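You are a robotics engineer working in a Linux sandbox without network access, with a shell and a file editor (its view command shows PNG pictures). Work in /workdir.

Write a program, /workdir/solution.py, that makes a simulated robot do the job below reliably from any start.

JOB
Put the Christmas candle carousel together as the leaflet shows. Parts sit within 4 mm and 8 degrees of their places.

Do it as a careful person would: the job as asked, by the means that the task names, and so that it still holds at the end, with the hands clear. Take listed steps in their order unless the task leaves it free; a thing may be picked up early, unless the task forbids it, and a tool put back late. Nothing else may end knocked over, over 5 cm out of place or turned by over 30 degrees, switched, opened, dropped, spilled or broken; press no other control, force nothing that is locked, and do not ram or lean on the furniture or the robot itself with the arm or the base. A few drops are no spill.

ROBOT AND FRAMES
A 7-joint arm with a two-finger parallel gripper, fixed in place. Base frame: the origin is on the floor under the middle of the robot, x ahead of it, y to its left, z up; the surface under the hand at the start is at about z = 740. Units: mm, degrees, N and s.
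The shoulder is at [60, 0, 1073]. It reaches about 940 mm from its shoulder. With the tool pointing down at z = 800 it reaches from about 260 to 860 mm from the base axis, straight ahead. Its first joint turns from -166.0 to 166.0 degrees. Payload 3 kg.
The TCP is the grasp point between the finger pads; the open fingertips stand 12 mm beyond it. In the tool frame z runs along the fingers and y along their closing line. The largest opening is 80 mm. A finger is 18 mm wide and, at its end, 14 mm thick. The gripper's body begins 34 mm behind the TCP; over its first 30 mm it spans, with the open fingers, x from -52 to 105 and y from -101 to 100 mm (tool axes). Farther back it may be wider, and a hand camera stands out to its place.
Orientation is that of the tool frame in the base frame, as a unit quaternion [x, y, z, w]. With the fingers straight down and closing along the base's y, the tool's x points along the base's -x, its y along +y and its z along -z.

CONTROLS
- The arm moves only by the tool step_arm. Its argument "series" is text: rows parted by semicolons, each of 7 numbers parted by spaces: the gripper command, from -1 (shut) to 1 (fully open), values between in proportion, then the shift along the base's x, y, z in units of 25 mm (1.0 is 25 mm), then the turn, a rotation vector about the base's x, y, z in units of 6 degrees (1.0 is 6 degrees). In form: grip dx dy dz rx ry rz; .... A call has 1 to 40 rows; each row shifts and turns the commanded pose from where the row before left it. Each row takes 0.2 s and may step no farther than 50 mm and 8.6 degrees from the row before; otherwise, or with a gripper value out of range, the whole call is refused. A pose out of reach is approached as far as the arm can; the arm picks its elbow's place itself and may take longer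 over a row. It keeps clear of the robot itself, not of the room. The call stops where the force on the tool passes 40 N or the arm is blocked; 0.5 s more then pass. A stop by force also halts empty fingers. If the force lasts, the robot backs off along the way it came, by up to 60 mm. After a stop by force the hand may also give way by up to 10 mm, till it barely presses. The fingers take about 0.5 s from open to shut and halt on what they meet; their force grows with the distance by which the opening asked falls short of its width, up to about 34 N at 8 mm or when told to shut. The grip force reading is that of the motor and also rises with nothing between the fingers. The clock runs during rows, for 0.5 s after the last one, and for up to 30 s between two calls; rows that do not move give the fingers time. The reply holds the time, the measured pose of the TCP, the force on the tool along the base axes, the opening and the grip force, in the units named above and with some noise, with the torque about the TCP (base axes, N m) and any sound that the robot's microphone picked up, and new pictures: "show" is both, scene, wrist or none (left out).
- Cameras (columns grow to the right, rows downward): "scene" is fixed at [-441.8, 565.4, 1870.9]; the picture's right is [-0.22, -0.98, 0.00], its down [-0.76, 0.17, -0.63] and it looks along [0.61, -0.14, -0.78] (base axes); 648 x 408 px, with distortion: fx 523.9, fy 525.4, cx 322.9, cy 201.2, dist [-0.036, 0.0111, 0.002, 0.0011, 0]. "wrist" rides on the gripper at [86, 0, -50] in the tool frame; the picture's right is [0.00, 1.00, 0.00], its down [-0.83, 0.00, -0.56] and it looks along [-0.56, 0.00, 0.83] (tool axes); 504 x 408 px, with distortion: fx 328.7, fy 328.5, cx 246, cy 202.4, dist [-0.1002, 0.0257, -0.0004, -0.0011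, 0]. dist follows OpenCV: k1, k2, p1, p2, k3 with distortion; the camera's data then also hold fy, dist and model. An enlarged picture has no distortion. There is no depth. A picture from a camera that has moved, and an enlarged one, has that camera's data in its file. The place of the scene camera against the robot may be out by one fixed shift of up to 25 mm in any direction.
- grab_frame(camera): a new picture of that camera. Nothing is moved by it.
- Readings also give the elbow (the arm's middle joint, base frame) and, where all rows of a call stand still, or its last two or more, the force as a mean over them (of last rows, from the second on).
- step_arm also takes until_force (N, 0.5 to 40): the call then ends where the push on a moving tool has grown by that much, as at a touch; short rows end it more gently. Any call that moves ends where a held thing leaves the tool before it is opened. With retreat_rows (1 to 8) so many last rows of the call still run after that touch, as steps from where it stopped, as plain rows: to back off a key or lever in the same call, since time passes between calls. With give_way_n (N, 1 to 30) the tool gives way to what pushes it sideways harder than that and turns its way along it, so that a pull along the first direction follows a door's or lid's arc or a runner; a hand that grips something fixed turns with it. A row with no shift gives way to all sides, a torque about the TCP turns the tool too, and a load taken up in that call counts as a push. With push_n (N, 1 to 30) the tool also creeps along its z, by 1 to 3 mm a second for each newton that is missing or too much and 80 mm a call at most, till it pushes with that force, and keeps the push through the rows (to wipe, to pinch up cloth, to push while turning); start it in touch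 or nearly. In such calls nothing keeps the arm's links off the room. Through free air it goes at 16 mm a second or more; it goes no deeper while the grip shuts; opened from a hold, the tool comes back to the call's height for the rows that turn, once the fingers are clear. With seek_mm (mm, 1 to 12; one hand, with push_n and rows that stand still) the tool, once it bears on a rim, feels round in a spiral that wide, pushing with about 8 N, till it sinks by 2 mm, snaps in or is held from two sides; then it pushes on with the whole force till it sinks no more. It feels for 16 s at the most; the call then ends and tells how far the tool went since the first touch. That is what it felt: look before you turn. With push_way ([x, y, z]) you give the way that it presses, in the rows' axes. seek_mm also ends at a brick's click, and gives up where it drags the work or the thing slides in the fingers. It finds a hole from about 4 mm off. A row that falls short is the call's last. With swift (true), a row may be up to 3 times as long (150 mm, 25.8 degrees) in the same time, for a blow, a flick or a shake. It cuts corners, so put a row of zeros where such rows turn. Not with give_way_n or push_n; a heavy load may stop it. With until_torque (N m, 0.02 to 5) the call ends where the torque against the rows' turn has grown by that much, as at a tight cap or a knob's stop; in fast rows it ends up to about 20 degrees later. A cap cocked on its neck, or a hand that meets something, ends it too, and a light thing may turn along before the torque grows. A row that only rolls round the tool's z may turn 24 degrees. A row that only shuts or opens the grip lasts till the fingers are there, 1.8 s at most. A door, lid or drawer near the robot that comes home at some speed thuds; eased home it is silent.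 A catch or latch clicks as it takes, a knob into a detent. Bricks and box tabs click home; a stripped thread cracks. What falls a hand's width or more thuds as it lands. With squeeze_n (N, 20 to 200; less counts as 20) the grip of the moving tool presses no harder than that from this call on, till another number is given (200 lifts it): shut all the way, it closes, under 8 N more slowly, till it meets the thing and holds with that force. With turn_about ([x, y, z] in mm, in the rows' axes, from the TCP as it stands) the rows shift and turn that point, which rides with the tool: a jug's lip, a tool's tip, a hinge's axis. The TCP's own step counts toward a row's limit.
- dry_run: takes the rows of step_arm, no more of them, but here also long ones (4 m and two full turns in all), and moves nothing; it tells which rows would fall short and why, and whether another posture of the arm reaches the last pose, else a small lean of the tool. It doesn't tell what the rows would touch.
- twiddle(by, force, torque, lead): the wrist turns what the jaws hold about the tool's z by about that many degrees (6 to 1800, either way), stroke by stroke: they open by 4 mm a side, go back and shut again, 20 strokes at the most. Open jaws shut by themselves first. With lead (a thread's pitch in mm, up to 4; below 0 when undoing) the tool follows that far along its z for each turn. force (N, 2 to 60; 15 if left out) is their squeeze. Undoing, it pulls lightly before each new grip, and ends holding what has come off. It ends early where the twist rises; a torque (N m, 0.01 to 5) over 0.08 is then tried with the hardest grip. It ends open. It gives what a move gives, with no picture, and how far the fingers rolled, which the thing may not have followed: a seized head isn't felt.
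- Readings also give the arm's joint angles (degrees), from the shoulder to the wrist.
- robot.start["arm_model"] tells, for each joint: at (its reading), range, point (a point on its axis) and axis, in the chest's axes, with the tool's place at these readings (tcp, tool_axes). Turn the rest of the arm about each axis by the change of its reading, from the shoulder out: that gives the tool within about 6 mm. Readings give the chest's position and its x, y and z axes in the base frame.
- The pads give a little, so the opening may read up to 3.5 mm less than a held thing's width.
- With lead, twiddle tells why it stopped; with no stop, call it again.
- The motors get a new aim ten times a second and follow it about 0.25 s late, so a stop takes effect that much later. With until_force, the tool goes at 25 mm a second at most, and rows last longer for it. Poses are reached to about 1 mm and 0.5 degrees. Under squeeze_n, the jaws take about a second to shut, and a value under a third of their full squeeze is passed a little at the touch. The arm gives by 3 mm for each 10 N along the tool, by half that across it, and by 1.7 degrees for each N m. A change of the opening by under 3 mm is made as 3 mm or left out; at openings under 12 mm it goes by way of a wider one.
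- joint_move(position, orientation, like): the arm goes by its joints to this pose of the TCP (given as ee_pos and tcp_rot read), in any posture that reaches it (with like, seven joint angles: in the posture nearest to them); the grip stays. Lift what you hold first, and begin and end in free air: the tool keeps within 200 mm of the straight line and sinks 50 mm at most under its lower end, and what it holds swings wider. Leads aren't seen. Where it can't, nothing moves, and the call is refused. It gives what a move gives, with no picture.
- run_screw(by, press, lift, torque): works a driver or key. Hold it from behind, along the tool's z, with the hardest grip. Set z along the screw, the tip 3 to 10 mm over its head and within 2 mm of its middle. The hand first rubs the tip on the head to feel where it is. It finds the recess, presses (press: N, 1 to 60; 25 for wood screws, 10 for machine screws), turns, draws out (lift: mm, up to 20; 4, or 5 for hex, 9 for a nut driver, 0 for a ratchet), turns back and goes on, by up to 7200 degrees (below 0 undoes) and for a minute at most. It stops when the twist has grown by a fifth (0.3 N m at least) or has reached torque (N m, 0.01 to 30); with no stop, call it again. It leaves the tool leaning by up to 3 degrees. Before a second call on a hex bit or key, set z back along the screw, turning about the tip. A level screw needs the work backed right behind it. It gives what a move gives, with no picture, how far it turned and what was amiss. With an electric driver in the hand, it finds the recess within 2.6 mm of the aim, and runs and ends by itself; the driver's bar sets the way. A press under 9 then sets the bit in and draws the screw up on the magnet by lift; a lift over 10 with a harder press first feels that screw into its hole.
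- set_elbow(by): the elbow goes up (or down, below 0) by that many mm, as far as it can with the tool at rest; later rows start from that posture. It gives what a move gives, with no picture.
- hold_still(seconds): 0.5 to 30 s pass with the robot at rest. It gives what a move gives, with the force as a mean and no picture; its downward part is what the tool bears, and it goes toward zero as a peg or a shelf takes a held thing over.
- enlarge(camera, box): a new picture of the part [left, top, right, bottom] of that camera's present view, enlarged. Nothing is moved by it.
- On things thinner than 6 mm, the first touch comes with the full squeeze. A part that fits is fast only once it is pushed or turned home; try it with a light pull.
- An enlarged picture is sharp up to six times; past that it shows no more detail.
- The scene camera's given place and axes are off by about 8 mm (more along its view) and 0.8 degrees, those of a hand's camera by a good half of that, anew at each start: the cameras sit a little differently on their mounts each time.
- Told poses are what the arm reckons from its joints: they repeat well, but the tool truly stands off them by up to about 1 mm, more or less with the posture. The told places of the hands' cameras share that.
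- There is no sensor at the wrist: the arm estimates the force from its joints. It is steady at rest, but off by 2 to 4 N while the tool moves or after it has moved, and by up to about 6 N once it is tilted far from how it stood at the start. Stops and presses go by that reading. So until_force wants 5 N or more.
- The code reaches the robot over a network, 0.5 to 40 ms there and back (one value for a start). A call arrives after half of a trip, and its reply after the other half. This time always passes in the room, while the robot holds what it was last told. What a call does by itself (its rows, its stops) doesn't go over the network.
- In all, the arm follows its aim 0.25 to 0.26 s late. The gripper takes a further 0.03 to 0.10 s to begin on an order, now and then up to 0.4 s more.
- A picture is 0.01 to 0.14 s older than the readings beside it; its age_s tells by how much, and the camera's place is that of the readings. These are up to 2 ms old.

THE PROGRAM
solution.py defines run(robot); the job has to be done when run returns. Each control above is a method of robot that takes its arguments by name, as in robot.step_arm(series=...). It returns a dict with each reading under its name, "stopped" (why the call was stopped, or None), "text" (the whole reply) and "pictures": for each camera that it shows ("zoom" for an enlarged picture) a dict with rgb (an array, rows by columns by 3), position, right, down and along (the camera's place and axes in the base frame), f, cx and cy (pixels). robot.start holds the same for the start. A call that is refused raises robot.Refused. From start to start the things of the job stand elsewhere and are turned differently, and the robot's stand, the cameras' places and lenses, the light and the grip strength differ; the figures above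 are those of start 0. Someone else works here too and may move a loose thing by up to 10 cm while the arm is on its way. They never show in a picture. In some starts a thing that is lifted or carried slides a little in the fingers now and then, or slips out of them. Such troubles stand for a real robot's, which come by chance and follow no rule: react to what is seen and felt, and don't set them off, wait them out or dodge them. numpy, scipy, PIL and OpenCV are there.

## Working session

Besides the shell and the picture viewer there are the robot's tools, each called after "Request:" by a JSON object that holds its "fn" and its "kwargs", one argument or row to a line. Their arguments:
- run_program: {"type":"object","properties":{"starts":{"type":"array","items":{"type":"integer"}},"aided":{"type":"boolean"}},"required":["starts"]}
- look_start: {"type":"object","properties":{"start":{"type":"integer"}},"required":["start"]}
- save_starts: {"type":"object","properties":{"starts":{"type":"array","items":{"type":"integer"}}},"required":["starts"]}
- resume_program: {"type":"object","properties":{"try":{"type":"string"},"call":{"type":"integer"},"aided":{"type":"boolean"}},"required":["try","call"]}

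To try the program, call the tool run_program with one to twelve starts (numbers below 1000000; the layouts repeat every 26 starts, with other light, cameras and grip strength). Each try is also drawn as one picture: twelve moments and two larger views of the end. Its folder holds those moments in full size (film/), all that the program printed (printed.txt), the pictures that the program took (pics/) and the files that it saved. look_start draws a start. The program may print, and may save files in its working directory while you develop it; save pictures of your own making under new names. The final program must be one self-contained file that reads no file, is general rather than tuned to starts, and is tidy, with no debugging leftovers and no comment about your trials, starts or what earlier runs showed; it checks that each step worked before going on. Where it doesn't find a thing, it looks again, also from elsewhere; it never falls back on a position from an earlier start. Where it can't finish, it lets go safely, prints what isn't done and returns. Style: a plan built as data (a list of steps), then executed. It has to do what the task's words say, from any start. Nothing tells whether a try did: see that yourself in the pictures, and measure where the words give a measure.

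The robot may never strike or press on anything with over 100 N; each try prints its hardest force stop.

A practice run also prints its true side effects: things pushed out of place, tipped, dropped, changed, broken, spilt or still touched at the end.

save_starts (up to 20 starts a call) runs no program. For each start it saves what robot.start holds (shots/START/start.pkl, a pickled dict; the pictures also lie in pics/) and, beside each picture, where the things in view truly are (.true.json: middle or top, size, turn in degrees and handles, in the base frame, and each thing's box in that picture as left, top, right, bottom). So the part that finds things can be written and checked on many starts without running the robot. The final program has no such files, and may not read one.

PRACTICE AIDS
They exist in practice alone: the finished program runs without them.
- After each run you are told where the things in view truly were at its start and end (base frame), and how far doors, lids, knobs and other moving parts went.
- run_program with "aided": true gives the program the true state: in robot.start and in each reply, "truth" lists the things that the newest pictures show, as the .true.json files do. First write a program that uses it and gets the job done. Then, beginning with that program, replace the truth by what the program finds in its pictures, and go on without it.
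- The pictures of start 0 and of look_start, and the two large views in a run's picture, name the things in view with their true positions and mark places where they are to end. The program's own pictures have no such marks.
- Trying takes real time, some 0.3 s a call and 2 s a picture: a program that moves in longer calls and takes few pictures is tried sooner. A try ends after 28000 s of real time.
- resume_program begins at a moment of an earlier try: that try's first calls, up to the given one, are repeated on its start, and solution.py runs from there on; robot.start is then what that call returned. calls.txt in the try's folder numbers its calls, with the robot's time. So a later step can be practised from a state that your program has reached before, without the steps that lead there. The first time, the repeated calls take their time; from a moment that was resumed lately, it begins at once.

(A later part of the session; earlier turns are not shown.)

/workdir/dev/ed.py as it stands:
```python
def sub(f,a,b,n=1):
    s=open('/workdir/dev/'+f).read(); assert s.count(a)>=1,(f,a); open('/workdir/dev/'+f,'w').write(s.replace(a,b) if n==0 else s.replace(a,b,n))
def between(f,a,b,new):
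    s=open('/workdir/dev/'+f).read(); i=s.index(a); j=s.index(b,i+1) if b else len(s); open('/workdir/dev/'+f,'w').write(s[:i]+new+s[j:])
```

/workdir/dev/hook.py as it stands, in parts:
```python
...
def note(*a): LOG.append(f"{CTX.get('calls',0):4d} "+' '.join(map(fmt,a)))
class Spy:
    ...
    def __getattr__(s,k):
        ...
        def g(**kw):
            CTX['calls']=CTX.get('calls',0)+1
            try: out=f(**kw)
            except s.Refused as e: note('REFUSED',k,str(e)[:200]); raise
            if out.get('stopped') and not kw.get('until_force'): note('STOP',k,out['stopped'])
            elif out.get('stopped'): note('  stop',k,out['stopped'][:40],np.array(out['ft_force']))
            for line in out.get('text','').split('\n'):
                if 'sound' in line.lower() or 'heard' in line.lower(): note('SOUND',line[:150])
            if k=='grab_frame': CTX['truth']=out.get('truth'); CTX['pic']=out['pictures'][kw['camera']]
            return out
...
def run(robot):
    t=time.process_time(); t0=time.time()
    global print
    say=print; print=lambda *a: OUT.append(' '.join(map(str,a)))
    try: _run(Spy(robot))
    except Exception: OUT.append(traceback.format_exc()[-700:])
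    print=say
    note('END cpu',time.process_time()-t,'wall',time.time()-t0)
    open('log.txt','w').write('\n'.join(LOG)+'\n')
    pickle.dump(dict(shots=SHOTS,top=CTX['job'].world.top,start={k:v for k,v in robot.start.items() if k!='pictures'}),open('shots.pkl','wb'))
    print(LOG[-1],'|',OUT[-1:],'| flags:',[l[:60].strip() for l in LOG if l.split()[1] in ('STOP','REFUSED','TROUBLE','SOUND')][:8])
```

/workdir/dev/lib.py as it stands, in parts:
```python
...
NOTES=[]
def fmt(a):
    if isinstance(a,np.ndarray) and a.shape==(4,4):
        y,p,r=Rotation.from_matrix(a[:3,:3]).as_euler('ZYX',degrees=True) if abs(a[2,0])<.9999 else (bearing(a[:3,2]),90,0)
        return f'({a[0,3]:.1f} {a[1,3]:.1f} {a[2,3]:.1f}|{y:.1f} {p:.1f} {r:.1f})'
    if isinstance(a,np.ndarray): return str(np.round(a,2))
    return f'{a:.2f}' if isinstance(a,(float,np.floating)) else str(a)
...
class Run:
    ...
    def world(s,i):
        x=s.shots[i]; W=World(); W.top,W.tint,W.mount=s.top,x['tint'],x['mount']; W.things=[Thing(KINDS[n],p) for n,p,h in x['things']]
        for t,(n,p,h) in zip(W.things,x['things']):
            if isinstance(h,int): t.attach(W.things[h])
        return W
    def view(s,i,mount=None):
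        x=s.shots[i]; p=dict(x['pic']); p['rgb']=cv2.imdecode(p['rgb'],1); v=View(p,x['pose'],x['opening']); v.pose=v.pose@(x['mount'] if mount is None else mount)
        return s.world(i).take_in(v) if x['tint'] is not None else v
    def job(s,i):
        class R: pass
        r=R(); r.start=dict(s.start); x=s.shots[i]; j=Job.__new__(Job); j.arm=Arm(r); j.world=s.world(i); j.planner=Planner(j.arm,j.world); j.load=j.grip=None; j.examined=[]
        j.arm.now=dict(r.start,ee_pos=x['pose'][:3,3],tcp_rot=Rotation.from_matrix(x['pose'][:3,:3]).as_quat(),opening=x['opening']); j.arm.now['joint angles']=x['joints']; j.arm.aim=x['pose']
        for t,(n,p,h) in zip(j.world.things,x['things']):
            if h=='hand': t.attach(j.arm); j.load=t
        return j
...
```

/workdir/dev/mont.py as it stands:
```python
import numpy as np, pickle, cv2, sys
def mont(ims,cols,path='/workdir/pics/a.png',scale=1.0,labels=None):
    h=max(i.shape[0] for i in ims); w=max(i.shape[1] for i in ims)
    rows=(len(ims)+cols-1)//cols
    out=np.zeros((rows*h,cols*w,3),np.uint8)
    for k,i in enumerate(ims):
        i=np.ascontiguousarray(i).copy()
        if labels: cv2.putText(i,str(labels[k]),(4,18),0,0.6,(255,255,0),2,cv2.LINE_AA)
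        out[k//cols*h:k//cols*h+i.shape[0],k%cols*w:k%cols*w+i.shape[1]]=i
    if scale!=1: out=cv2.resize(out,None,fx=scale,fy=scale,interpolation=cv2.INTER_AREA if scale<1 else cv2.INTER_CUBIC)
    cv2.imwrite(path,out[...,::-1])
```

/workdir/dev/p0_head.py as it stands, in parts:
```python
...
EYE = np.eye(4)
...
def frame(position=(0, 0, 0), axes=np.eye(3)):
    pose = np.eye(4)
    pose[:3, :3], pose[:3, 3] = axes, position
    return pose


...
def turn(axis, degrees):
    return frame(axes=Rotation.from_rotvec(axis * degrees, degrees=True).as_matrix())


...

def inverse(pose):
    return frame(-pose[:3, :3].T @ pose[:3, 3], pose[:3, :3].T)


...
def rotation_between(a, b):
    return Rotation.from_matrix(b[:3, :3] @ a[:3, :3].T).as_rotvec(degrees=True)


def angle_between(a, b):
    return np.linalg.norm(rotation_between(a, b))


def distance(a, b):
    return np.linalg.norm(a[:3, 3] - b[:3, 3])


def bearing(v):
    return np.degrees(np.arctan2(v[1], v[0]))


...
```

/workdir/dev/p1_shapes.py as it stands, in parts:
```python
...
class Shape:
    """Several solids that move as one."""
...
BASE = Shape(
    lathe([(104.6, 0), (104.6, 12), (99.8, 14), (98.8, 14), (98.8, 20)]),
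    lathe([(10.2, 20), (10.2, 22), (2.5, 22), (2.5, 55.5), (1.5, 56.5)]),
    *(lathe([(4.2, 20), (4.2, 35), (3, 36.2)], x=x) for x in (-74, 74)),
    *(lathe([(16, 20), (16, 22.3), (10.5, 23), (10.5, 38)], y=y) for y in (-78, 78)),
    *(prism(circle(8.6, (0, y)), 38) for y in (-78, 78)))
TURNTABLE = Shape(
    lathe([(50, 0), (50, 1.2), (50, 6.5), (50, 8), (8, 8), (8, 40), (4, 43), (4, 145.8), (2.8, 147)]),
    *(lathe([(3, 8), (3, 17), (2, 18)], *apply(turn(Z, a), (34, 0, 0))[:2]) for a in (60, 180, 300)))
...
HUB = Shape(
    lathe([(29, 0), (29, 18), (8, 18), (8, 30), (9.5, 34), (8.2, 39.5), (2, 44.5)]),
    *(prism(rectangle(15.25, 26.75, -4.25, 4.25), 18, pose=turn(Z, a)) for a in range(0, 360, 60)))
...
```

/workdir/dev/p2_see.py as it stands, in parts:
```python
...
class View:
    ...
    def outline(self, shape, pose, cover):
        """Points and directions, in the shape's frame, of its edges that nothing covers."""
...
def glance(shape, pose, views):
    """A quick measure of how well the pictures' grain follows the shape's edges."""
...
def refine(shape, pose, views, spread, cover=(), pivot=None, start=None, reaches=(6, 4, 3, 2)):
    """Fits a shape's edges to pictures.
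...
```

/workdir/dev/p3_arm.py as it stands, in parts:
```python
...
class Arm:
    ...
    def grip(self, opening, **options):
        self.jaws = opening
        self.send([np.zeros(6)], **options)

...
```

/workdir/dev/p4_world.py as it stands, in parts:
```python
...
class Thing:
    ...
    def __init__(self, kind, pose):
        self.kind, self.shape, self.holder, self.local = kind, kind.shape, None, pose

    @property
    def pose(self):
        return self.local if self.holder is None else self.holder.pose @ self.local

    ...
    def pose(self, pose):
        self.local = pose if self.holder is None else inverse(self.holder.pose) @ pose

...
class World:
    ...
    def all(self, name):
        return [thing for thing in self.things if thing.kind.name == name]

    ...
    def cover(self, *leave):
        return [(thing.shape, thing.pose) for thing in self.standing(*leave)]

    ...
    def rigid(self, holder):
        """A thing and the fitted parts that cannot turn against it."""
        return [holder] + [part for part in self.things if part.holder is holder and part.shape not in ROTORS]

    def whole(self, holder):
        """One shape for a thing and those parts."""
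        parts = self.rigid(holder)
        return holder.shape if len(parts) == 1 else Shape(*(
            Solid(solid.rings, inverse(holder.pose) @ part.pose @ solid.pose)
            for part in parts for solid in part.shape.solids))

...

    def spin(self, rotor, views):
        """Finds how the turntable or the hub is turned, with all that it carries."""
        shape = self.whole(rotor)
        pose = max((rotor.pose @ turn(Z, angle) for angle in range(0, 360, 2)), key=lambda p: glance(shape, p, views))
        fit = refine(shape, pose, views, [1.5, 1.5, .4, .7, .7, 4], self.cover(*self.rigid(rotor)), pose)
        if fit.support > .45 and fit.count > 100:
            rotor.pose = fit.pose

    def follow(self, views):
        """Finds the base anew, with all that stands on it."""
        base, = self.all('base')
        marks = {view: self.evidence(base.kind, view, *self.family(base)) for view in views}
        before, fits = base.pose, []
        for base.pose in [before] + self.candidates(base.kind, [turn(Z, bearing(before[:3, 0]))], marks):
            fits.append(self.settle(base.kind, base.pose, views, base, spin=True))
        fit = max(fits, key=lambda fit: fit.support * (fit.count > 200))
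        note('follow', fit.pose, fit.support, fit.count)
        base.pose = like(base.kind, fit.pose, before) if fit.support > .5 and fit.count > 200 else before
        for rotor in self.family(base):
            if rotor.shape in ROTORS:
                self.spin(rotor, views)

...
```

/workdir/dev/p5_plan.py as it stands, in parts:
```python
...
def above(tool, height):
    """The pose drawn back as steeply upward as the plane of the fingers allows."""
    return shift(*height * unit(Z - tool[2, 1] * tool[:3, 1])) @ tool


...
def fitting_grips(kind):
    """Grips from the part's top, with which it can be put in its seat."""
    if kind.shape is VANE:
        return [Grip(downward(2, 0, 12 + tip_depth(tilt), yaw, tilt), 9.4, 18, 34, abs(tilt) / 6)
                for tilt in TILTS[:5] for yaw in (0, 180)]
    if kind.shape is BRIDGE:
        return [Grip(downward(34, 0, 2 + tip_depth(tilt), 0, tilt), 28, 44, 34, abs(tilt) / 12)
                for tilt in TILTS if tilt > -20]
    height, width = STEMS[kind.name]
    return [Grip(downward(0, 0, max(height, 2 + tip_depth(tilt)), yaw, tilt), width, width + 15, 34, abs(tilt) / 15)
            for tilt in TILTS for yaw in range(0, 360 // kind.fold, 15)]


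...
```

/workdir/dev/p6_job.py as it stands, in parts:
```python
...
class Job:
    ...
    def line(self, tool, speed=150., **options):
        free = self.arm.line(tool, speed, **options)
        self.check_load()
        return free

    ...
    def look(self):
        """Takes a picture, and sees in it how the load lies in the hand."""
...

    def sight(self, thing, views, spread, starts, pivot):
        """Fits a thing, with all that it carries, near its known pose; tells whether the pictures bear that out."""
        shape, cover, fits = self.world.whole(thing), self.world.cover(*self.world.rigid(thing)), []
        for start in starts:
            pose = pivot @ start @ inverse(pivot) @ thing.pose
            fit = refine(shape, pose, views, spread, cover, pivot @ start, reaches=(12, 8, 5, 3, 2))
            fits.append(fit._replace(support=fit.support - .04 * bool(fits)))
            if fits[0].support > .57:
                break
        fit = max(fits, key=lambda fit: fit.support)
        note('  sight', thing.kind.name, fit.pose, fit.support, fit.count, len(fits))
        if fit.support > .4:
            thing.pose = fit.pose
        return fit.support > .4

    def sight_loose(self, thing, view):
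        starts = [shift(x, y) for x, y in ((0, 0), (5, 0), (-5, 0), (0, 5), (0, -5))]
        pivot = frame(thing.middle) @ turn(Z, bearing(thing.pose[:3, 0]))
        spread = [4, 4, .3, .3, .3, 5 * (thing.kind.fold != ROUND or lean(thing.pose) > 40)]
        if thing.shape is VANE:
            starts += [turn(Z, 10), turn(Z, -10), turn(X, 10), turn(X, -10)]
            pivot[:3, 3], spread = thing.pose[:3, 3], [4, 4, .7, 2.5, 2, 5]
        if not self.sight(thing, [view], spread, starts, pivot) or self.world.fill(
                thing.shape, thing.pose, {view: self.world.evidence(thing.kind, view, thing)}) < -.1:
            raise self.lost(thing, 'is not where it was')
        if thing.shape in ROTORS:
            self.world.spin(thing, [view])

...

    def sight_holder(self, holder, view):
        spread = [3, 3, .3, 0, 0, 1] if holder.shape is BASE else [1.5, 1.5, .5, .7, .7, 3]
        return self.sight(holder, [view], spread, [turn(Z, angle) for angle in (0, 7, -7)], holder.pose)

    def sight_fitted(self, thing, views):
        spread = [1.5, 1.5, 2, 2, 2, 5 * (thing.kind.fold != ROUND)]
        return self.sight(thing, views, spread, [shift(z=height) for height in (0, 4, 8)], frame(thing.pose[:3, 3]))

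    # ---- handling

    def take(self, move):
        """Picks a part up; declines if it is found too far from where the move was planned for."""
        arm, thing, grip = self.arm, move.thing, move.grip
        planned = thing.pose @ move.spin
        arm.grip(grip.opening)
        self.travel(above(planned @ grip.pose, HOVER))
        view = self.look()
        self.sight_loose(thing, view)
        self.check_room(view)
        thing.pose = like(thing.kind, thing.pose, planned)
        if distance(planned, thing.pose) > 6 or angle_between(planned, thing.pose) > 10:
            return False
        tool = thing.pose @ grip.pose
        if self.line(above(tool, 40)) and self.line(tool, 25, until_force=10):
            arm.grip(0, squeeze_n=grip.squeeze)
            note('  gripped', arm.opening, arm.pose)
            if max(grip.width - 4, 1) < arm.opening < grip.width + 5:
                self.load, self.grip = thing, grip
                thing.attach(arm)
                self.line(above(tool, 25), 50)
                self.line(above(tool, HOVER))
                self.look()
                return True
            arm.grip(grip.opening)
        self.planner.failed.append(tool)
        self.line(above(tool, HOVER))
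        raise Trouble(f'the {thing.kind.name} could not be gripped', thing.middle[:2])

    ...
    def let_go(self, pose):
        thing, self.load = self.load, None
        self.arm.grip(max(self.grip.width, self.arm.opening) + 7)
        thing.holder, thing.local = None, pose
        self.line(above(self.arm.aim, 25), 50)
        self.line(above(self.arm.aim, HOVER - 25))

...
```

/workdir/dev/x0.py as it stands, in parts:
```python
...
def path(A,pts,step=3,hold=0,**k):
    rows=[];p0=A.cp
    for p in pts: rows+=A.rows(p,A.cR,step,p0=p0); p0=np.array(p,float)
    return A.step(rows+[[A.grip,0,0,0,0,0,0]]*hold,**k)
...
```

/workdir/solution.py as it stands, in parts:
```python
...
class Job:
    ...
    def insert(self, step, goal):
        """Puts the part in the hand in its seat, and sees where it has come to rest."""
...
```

```bash
cd /workdir/dev && cat > s_t.py <<'EOF'
from lib import *
PEGS=Shape(*TURNTABLE.solids[1:])
for s in (0,1,2,4,5,6,7,8,9,10,11,12):
    r=Run(f'018_start{s}')
    # first shot after the turntable left the hand
    had=False
    for i,x in enumerate(r.shots):
        inh=any(n=='turntable' and h=='hand' for n,p,h in x['things'])
        if had and not inh: break
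        had|=inh
    W=r.world(i); v=r.view(i); t=W.all('turntable')[0]
    tr=[u for k in range(i,i+4) for u in (r.shots[k]['truth'] or []) if u['name']=='carousel turntable']
    y0=bearing(t.pose[:3,0]); true=(tr[0]['yaw']-y0+60)%120-60 if tr else None
    A=np.arange(-60,60,2); 
    g=np.array([glance(TURNTABLE,t.pose@turn(Z,a),[v]) for a in A]); g2=np.array([glance(PEGS,t.pose@turn(Z,a),[v]) for a in A])
    f0=refine(TURNTABLE,t.pose,[v],[1.5,1.5,.4,.7,.7,4],W.cover(t),t.pose)
    g3=np.array([glance(PEGS,f0.pose@turn(Z,a),[v]) for a in A]); d0=bearing(f0.pose[:3,0])-y0
    fits={a:refine(TURNTABLE,t.pose@turn(Z,a),[v],[1.5,1.5,.4,.7,.7,4],W.cover(t),t.pose@turn(Z,a)) for a in (0,A[g.argmax()],A[g2.argmax()],20,-30)}
    print(s,i,'true',None if true is None else round(true,1),'glance',A[g.argmax()],'pegs',A[g2.argmax()],round(g2.max(),2),'after fit',round(A[g3.argmax()]+d0),round(g3.max(),2),[(int(a),round((bearing(f.pose[:3,0])-y0+60)%120-60),round(f.support,3),f.count) for a,f in fits.items()])
EOF
python3 s_t.py | sed 's/np.float64//g'
```

```text
0 24 true 0.3 glance 0 pegs 0 0.18 after fit 1 0.2 [(0, 1, (0.772), 650), (20, 19, (0.722), 648), (-30, -31, (0.734), 610)]
1 19 true 0.1 glance 0 pegs 0 0.2 after fit 0 0.2 [(0, 0, (0.73), 655), (20, 20, (0.663), 665), (-30, -30, (0.658), 656)]
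2 18 true -0.3 glance -2 pegs 0 0.17 after fit -1 0.19 [(0, -1, (0.786), 666), (-2, -1, (0.786), 666), (20, 19, (0.727), 674), (-30, -29, (0.745), 630)]
4 21 true 0.1 glance 0 pegs 0 0.19 after fit 0 0.21 [(0, 0, (0.791), 663), (20, 17, (0.724), 656), (-30, -31, (0.726), 654)]
5 22 true 0.7 glance 0 pegs 0 0.25 after fit 0 0.24 [(0, 0, (0.785), 528), (20, 18, (0.708), 541), (-30, -30, (0.727), 494)]
6 24 true -0.6 glance 0 pegs 0 0.18 after fit -1 0.21 [(0, -1, (0.781), 699), (20, 18, (0.721), 700), (-30, -31, (0.729), 687)]
7 21 true -0.4 glance 0 pegs 0 0.17 after fit -1 0.19 [(0, -1, (0.751), 673), (20, 18, (0.694), 674), (-30, -28, (0.717), 640)]
8 18 true 0.8 glance 0 pegs 0 0.24 after fit 1 0.24 [(0, 1, (0.774), 680), (20, 22, (0.721), 678), (-30, -30, (0.709), 679)]
9 18 true -0.2 glance 0 pegs 0 0.16 after fit 0 0.16 [(0, 0, (0.746), 632), (20, 21, (0.703), 640), (-30, -28, (0.68), 634)]
10 24 true -0.4 glance -2 pegs -2 0.21 after fit -1 0.25 [(0, -1, (0.798), 470), (-2, -1, (0.798), 469), (20, 18, (0.729), 461), (-30, -29, (0.719), 461)]
11 27 true 0.2 glance 0 pegs 0 0.2 after fit 0 0.19 [(0, 0, (0.764), 643), (20, 20, (0.714), 651), (-30, -32, (0.704), 645)]
12 21 true 1.2 glance 0 pegs 0 0.13 after fit 1 0.18 [(0, 1, (0.768), 667), (20, 20, (0.715), 667), (-30, -31, (0.734), 632)]
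```

```bash
cd /workdir/dev && grep -n -i "turntable" ../runs/018_start9/log.txt | grep -v find | head -16 | cut -c1-140; python3 -c "
from lib import *
r=Run('018_start9')
for i in range(15,24):
    x=r.shots[i]; print(i,x['call'],[(fmt(p),h) for n,p,h in x['things'] if n=='turntable'],[(u['centre'],u['yaw']) for u in x['truth'] or [] if u['name']=='carousel turntable'])
"
```

```text
38:  46 move turntable 8 0.13 (450.0 553.3 739.7|70.9 0.0 -0.0) tool (449.9 553.4 864.7|-109.1 -0.0 -180.0)
40:  50   sight turntable (449.5 553.4 740.0|70.7 -0.1 -0.0) 0.74 631 1
42:  57   sight turntable (449.9 552.6 810.1|69.8 -0.1 -0.2) 0.79 828 1
44:  60   sight turntable (538.2 384.8 831.8|16.2 -0.2 0.2) 0.69 843 1
47:  63   sight turntable (538.2 384.9 807.8|15.8 -0.3 0.2) 0.69 825 1
53:  70   sight turntable (537.6 384.6 765.0|16.3 -0.3 -0.0) 0.75 636 1
64:  88   sight turntable (538.3 384.7 764.2|125.2 0.1 0.3) 0.67 794 1
67:  91   sight turntable (538.1 384.5 763.9|124.3 0.1 0.3) 0.72 634 1
72:  97   sight turntable (538.1 384.1 763.9|124.0 0.1 0.4) 0.72 633 1
77: 103   sight turntable (538.0 384.0 763.9|123.7 0.0 0.4) 0.73 633 1
82: 109   sight turntable (537.8 383.8 763.8|124.0 0.1 0.3) 0.72 633 1
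87: 115   sight turntable (537.6 384.0 763.8|124.6 0.0 0.4) 0.71 632 1
92: 121   sight turntable (537.9 384.1 763.6|125.8 0.0 0.4) 0.71 633 1
97: 127   sight turntable (537.9 384.6 763.8|126.0 0.0 0.4) 0.70 660 1
116: 169   sight turntable (537.9 384.0 764.2|-101.1 0.1 -0.0) 0.75 722 1
119: 172   sight turntable (537.7 384.0 764.3|-101.0 0.1 -0.1) 0.77 671 1
15 57 [('(449.9 552.6 810.1|69.8 -0.1 -0.2)', 'hand')] [([450.0, 553.0, 883.0], -50.0)]
16 60 [('(538.2 384.8 831.8|16.2 -0.2 0.2)', 'hand')] [([539.0, 385.0, 905.0], -104.0)]
17 63 [('(538.2 384.9 807.8|15.8 -0.3 0.2)', 'hand')] [([538.0, 385.0, 881.0], -104.0)]
18 70 [('(537.6 384.8 764.3|16.2 0.0 0.0)', None)] [([538.0, 385.0, 837.0], -104.0)]
19 75 [('(537.7 384.7 764.3|127.1 0.0 0.0)', 0)] [([538.0, 385.0, 837.0], -104.0)]
20 82 [('(537.7 384.7 764.3|127.1 0.0 0.0)', 0)] [([538.0, 385.0, 837.0], -104.0)]
21 88 [('(537.7 384.7 764.3|127.1 0.0 0.0)', 0)] [([538.0, 385.0, 837.0], -104.0)]
22 91 [('(538.3 384.7 764.2|125.2 0.1 0.3)', 0)] [([538.0, 385.0, 837.0], -104.0)]
23 97 [('(538.1 384.5 763.9|124.3 0.1 0.3)', 0)] [([538.0, 384.0, 837.0], -104.0)]
```

```bash
cd /workdir/dev && python3 - <<'EOF'
from ed import *
# 1 tidy rotations
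sub('p0_head.py',"def inverse(pose):","def squared(pose):\n    \"\"\"The pose with the rounding errors of its axes taken out.\"\"\"\n    return frame(pose[:3, 3], Rotation.from_matrix(pose[:3, :3]).as_matrix())\n\n\ndef inverse(pose):")
sub('p4_world.py',"kind, kind.shape, None, pose\n","kind, kind.shape, None, squared(pose)\n")
sub('p4_world.py',"self.local = pose if self.holder is None else inverse(self.holder.pose) @ pose","self.local = squared(pose if self.holder is None else inverse(self.holder.pose) @ pose)")
sub('p6_job.py',"thing.holder, thing.local = None, pose","thing.holder = None\n        thing.pose = pose")
# 4 spin
between('p4_world.py',"    def spin(self, rotor, views):","    def follow(self, views):",'''    def spin(self, rotor, views):
        """Finds how the turntable or the hub is turned, with all that it carries."""
        shape, parts = self.whole(rotor), self.rigid(rotor)
        telling = shape if rotor.shape is HUB else Shape(*shape.solids[1:])
        half = 180 if parts[1:] else 180 / rotor.kind.fold
        poses = [rotor.pose @ turn(Z, angle) for angle in np.arange(-half, half, 2)]
        marks = np.array([glance(telling, pose, views) for pose in poses])
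        peaks = [poses[i] for i in np.argsort(-marks) if marks[i] >= np.roll(marks, 3 - i)[:7].max()]
        fits = [refine(shape, pose, views, [1.5, 1.5, .4, .7, .7, 4], self.cover(*parts), pose)
                for pose in [rotor.pose] + peaks[:3]]
        fit = max(fits, key=lambda fit: fit.support + .02 * (fit is fits[0]))
        if fit.support > .45 and fit.count > 100:
            if angle_between(fit.pose, rotor.pose) > 3: note('spin', rotor.kind.name, rotor.pose, fit.pose, [round(f.support, 2) for f in fits])
            rotor.pose = fit.pose

''')
# 2 sight
between('p6_job.py',"    def sight(self, thing, views, spread, starts, pivot):","    def sight_loose(",'''    def sight(self, thing, views, spread, starts, pivot):
        """Fits a thing, with all that it carries, near its known pose; tells whether the pictures bear that out."""
        shape, cover, fits = self.world.whole(thing), self.world.cover(*self.world.rigid(thing)), []
        for start in starts:
            pose = pivot @ start @ inverse(pivot) @ thing.pose
            fit = refine(shape, pose, views, spread, cover, pivot @ start, reaches=(12, 8, 5, 3, 2))
            fits.append(fit._replace(support=fit.support - (.02 + 6 / (fit.count + 6)) * bool(fits)))
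            if fits[0].support > .6:
                break
        fit = max(fits, key=lambda fit: fit.support)
        note('  sight', thing.kind.name, fit.pose, fit.support, fit.count, len(fits))
        if fit.support > .4:
            thing.pose = fit.pose
        return fit.support > .4

''')
between('p6_job.py',"    def sight_holder(self, holder, view):","    def sight_fitted(",'''    def sight_holder(self, holder, view):
        """Fits the thing that is to take a part, unless too little of it shows; tells whether it is still there."""
        if len(view.outline(holder.shape, holder.pose, self.world.cover(holder))[0]) < 80:
            return True
        if holder.shape is BASE:
            return self.sight(holder, [view], [3, 3, .3, 0, 0, 1], [turn(Z, a) for a in (0, 7, -7)], holder.pose)
        self.world.spin(holder, [view])
        return self.sight(holder, [view], [1.5, 1.5, .5, .7, .7, 3], [EYE], holder.pose)

''')
sub('p6_job.py','''            view = self.look()
            if not self.sight_holder(holder, view):
''','''            view, planned = self.look(), holder.pose @ seat
            if not self.sight_holder(holder, view) or distance(planned, holder.pose @ seat) > 10:
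''')
# 3 take
sub('p6_job.py','''        if distance(planned, thing.pose) > 6 or angle_between(planned, thing.pose) > 10:
            return False
        tool = thing.pose @ grip.pose
        if self.line(above(tool, 40)) and self.line(tool, 25, until_force=10):
''','''        turned = rotation_between(planned, thing.pose)
        if distance(planned, thing.pose) > 6 or abs(turned[2]) > 10 or np.hypot(*turned[:2]) > 6:
            return False
        tool = turn(Z, turned[2]) @ planned @ grip.pose
        tool[:2, 3] = (thing.pose @ grip.pose)[:2, 3]
        if self.line(above(tool, 40)) and (self.line(tool, 25, until_force=10) or distance(tool, arm.pose) < 2.5):
''')
# 5 vane grips
sub('p5_plan.py',"9.4, 18, 34, abs(tilt) / 6)\n","9.4, 18, 34, abs(tilt) / 6 + (yaw == 0) / 2)\n")
# 6 hook
sub('hook.py',"note('  stop',k,out['stopped'][:40],np.array(out['ft_force']))","note('  stop',out['stopped'][8:18],np.array(out['ft_force']),np.array(out['ee_pos']))")
sub('hook.py',"note('STOP',k,out['stopped'])","note('STOP',k,out['stopped'],np.array(out['ee_pos']))")
sub('hook.py',"traceback.format_exc()[-700:]","traceback.format_exc()[-350:]")
sub('hook.py',"""[l[:60].strip() for l in LOG if l.split()[1] in ('STOP','REFUSED','TROUBLE','SOUND')][:8])""","""[' '.join(l.replace('TROUBLE','').split())[:42] for l in LOG if l.split()[1] in ('STOP','REFUSED','TROUBLE','SOUND')][:6])""")
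sub('build.py',"startswith('note(')","startswith('note(')") if False else None
EOF
cat build.py; grep -n "note(" p4_world.py p6_job.py | grep -v "^[^:]*:[0-9]*: *note(" 
```

```text
import sys,re
src=''.join(open(f'/workdir/dev/{f}.py').read() for f in ('p0_head','p1_shapes','p2_see','p3_arm','p4_world','p5_plan','p6_job'))
if len(sys.argv)>1: src=re.sub(r'(?m)^ *note\(.*\n','',src)
else: src+='\n\n'+open('/workdir/dev/hook.py').read()
open('/workdir/solution.py','w').write(src); compile(src,'solution.py','exec'); print(len(src.split('\n')),'lines')
p4_world.py:334:            if angle_between(fit.pose, rotor.pose) > 3: note('spin', rotor.kind.name, rotor.pose, fit.pose, [round(f.support, 2) for f in fits])
```

```bash
cd /workdir/dev && sed -i "s/(?m)^ \*note\\\\(/(?m)^ *(if [^\\\\n]*: )?note\\\\(/" build.py && cat build.py | sed -n 3p && python3 build.py final && grep -c "note(" ../solution.py; python3 build.py && python3 - <<'EOF'
import sys; sys.path.insert(0,'/workdir/dev')
from lib import *
r=Run('018_start9')
for i in (18,21):
    j=r.job(i); v=r.view(i); t=j.world.all('turntable')[0]; t0=time.time(); print(j.sight_holder(t,v),fmt(t.pose),time.time()-t0)
r=Run('018_start5')
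for i in (101,102):
    j=r.job(i); v=r.view(i); t=j.world.all('hub')[0]; t0=time.time(); print(fmt(t.pose),j.sight_holder(t,v),fmt(t.pose),time.time()-t0)
print(NOTES)
EOF
```

```text
if len(sys.argv)>1: src=re.sub(r'(?m)^ *(if [^\n]*: )?note\(.*\n','',src)
1602 lines
0
1668 lines
True (537.6 384.6 765.0|16.5 -0.3 -0.0) 0.15738749504089355
True (538.3 384.7 764.2|135.6 0.0 0.3) 0.1854248046875
(542.9 362.0 883.5|79.0 0.2 -0.1) True (543.0 362.3 883.4|79.1 0.9 -0.9) 0.2941267490386963
(543.1 362.3 883.6|79.2 0.9 -0.7) True (543.2 362.2 883.4|79.1 0.9 -0.9) 0.28279829025268555
['  sight turntable (537.6 384.6 765.0|16.5 -0.3 -0.0) 0.75 635 1', 'spin turntable (537.7 384.7 764.3|127.1 0.0 0.0) (538.3 384.7 764.2|135.6 0.0 0.3) [np.float64(0.66), np.float64(0.73), np.float64(0.66), np.float64(0.66)]', '  sight turntable (538.3 384.7 764.2|135.6 0.0 0.3) 0.74 788 1', '  sight hub (543.0 362.3 883.4|79.1 0.9 -0.9) 0.58 899 1', '  sight hub (543.2 362.2 883.4|79.1 0.9 -0.9) 0.57 804 1']
```

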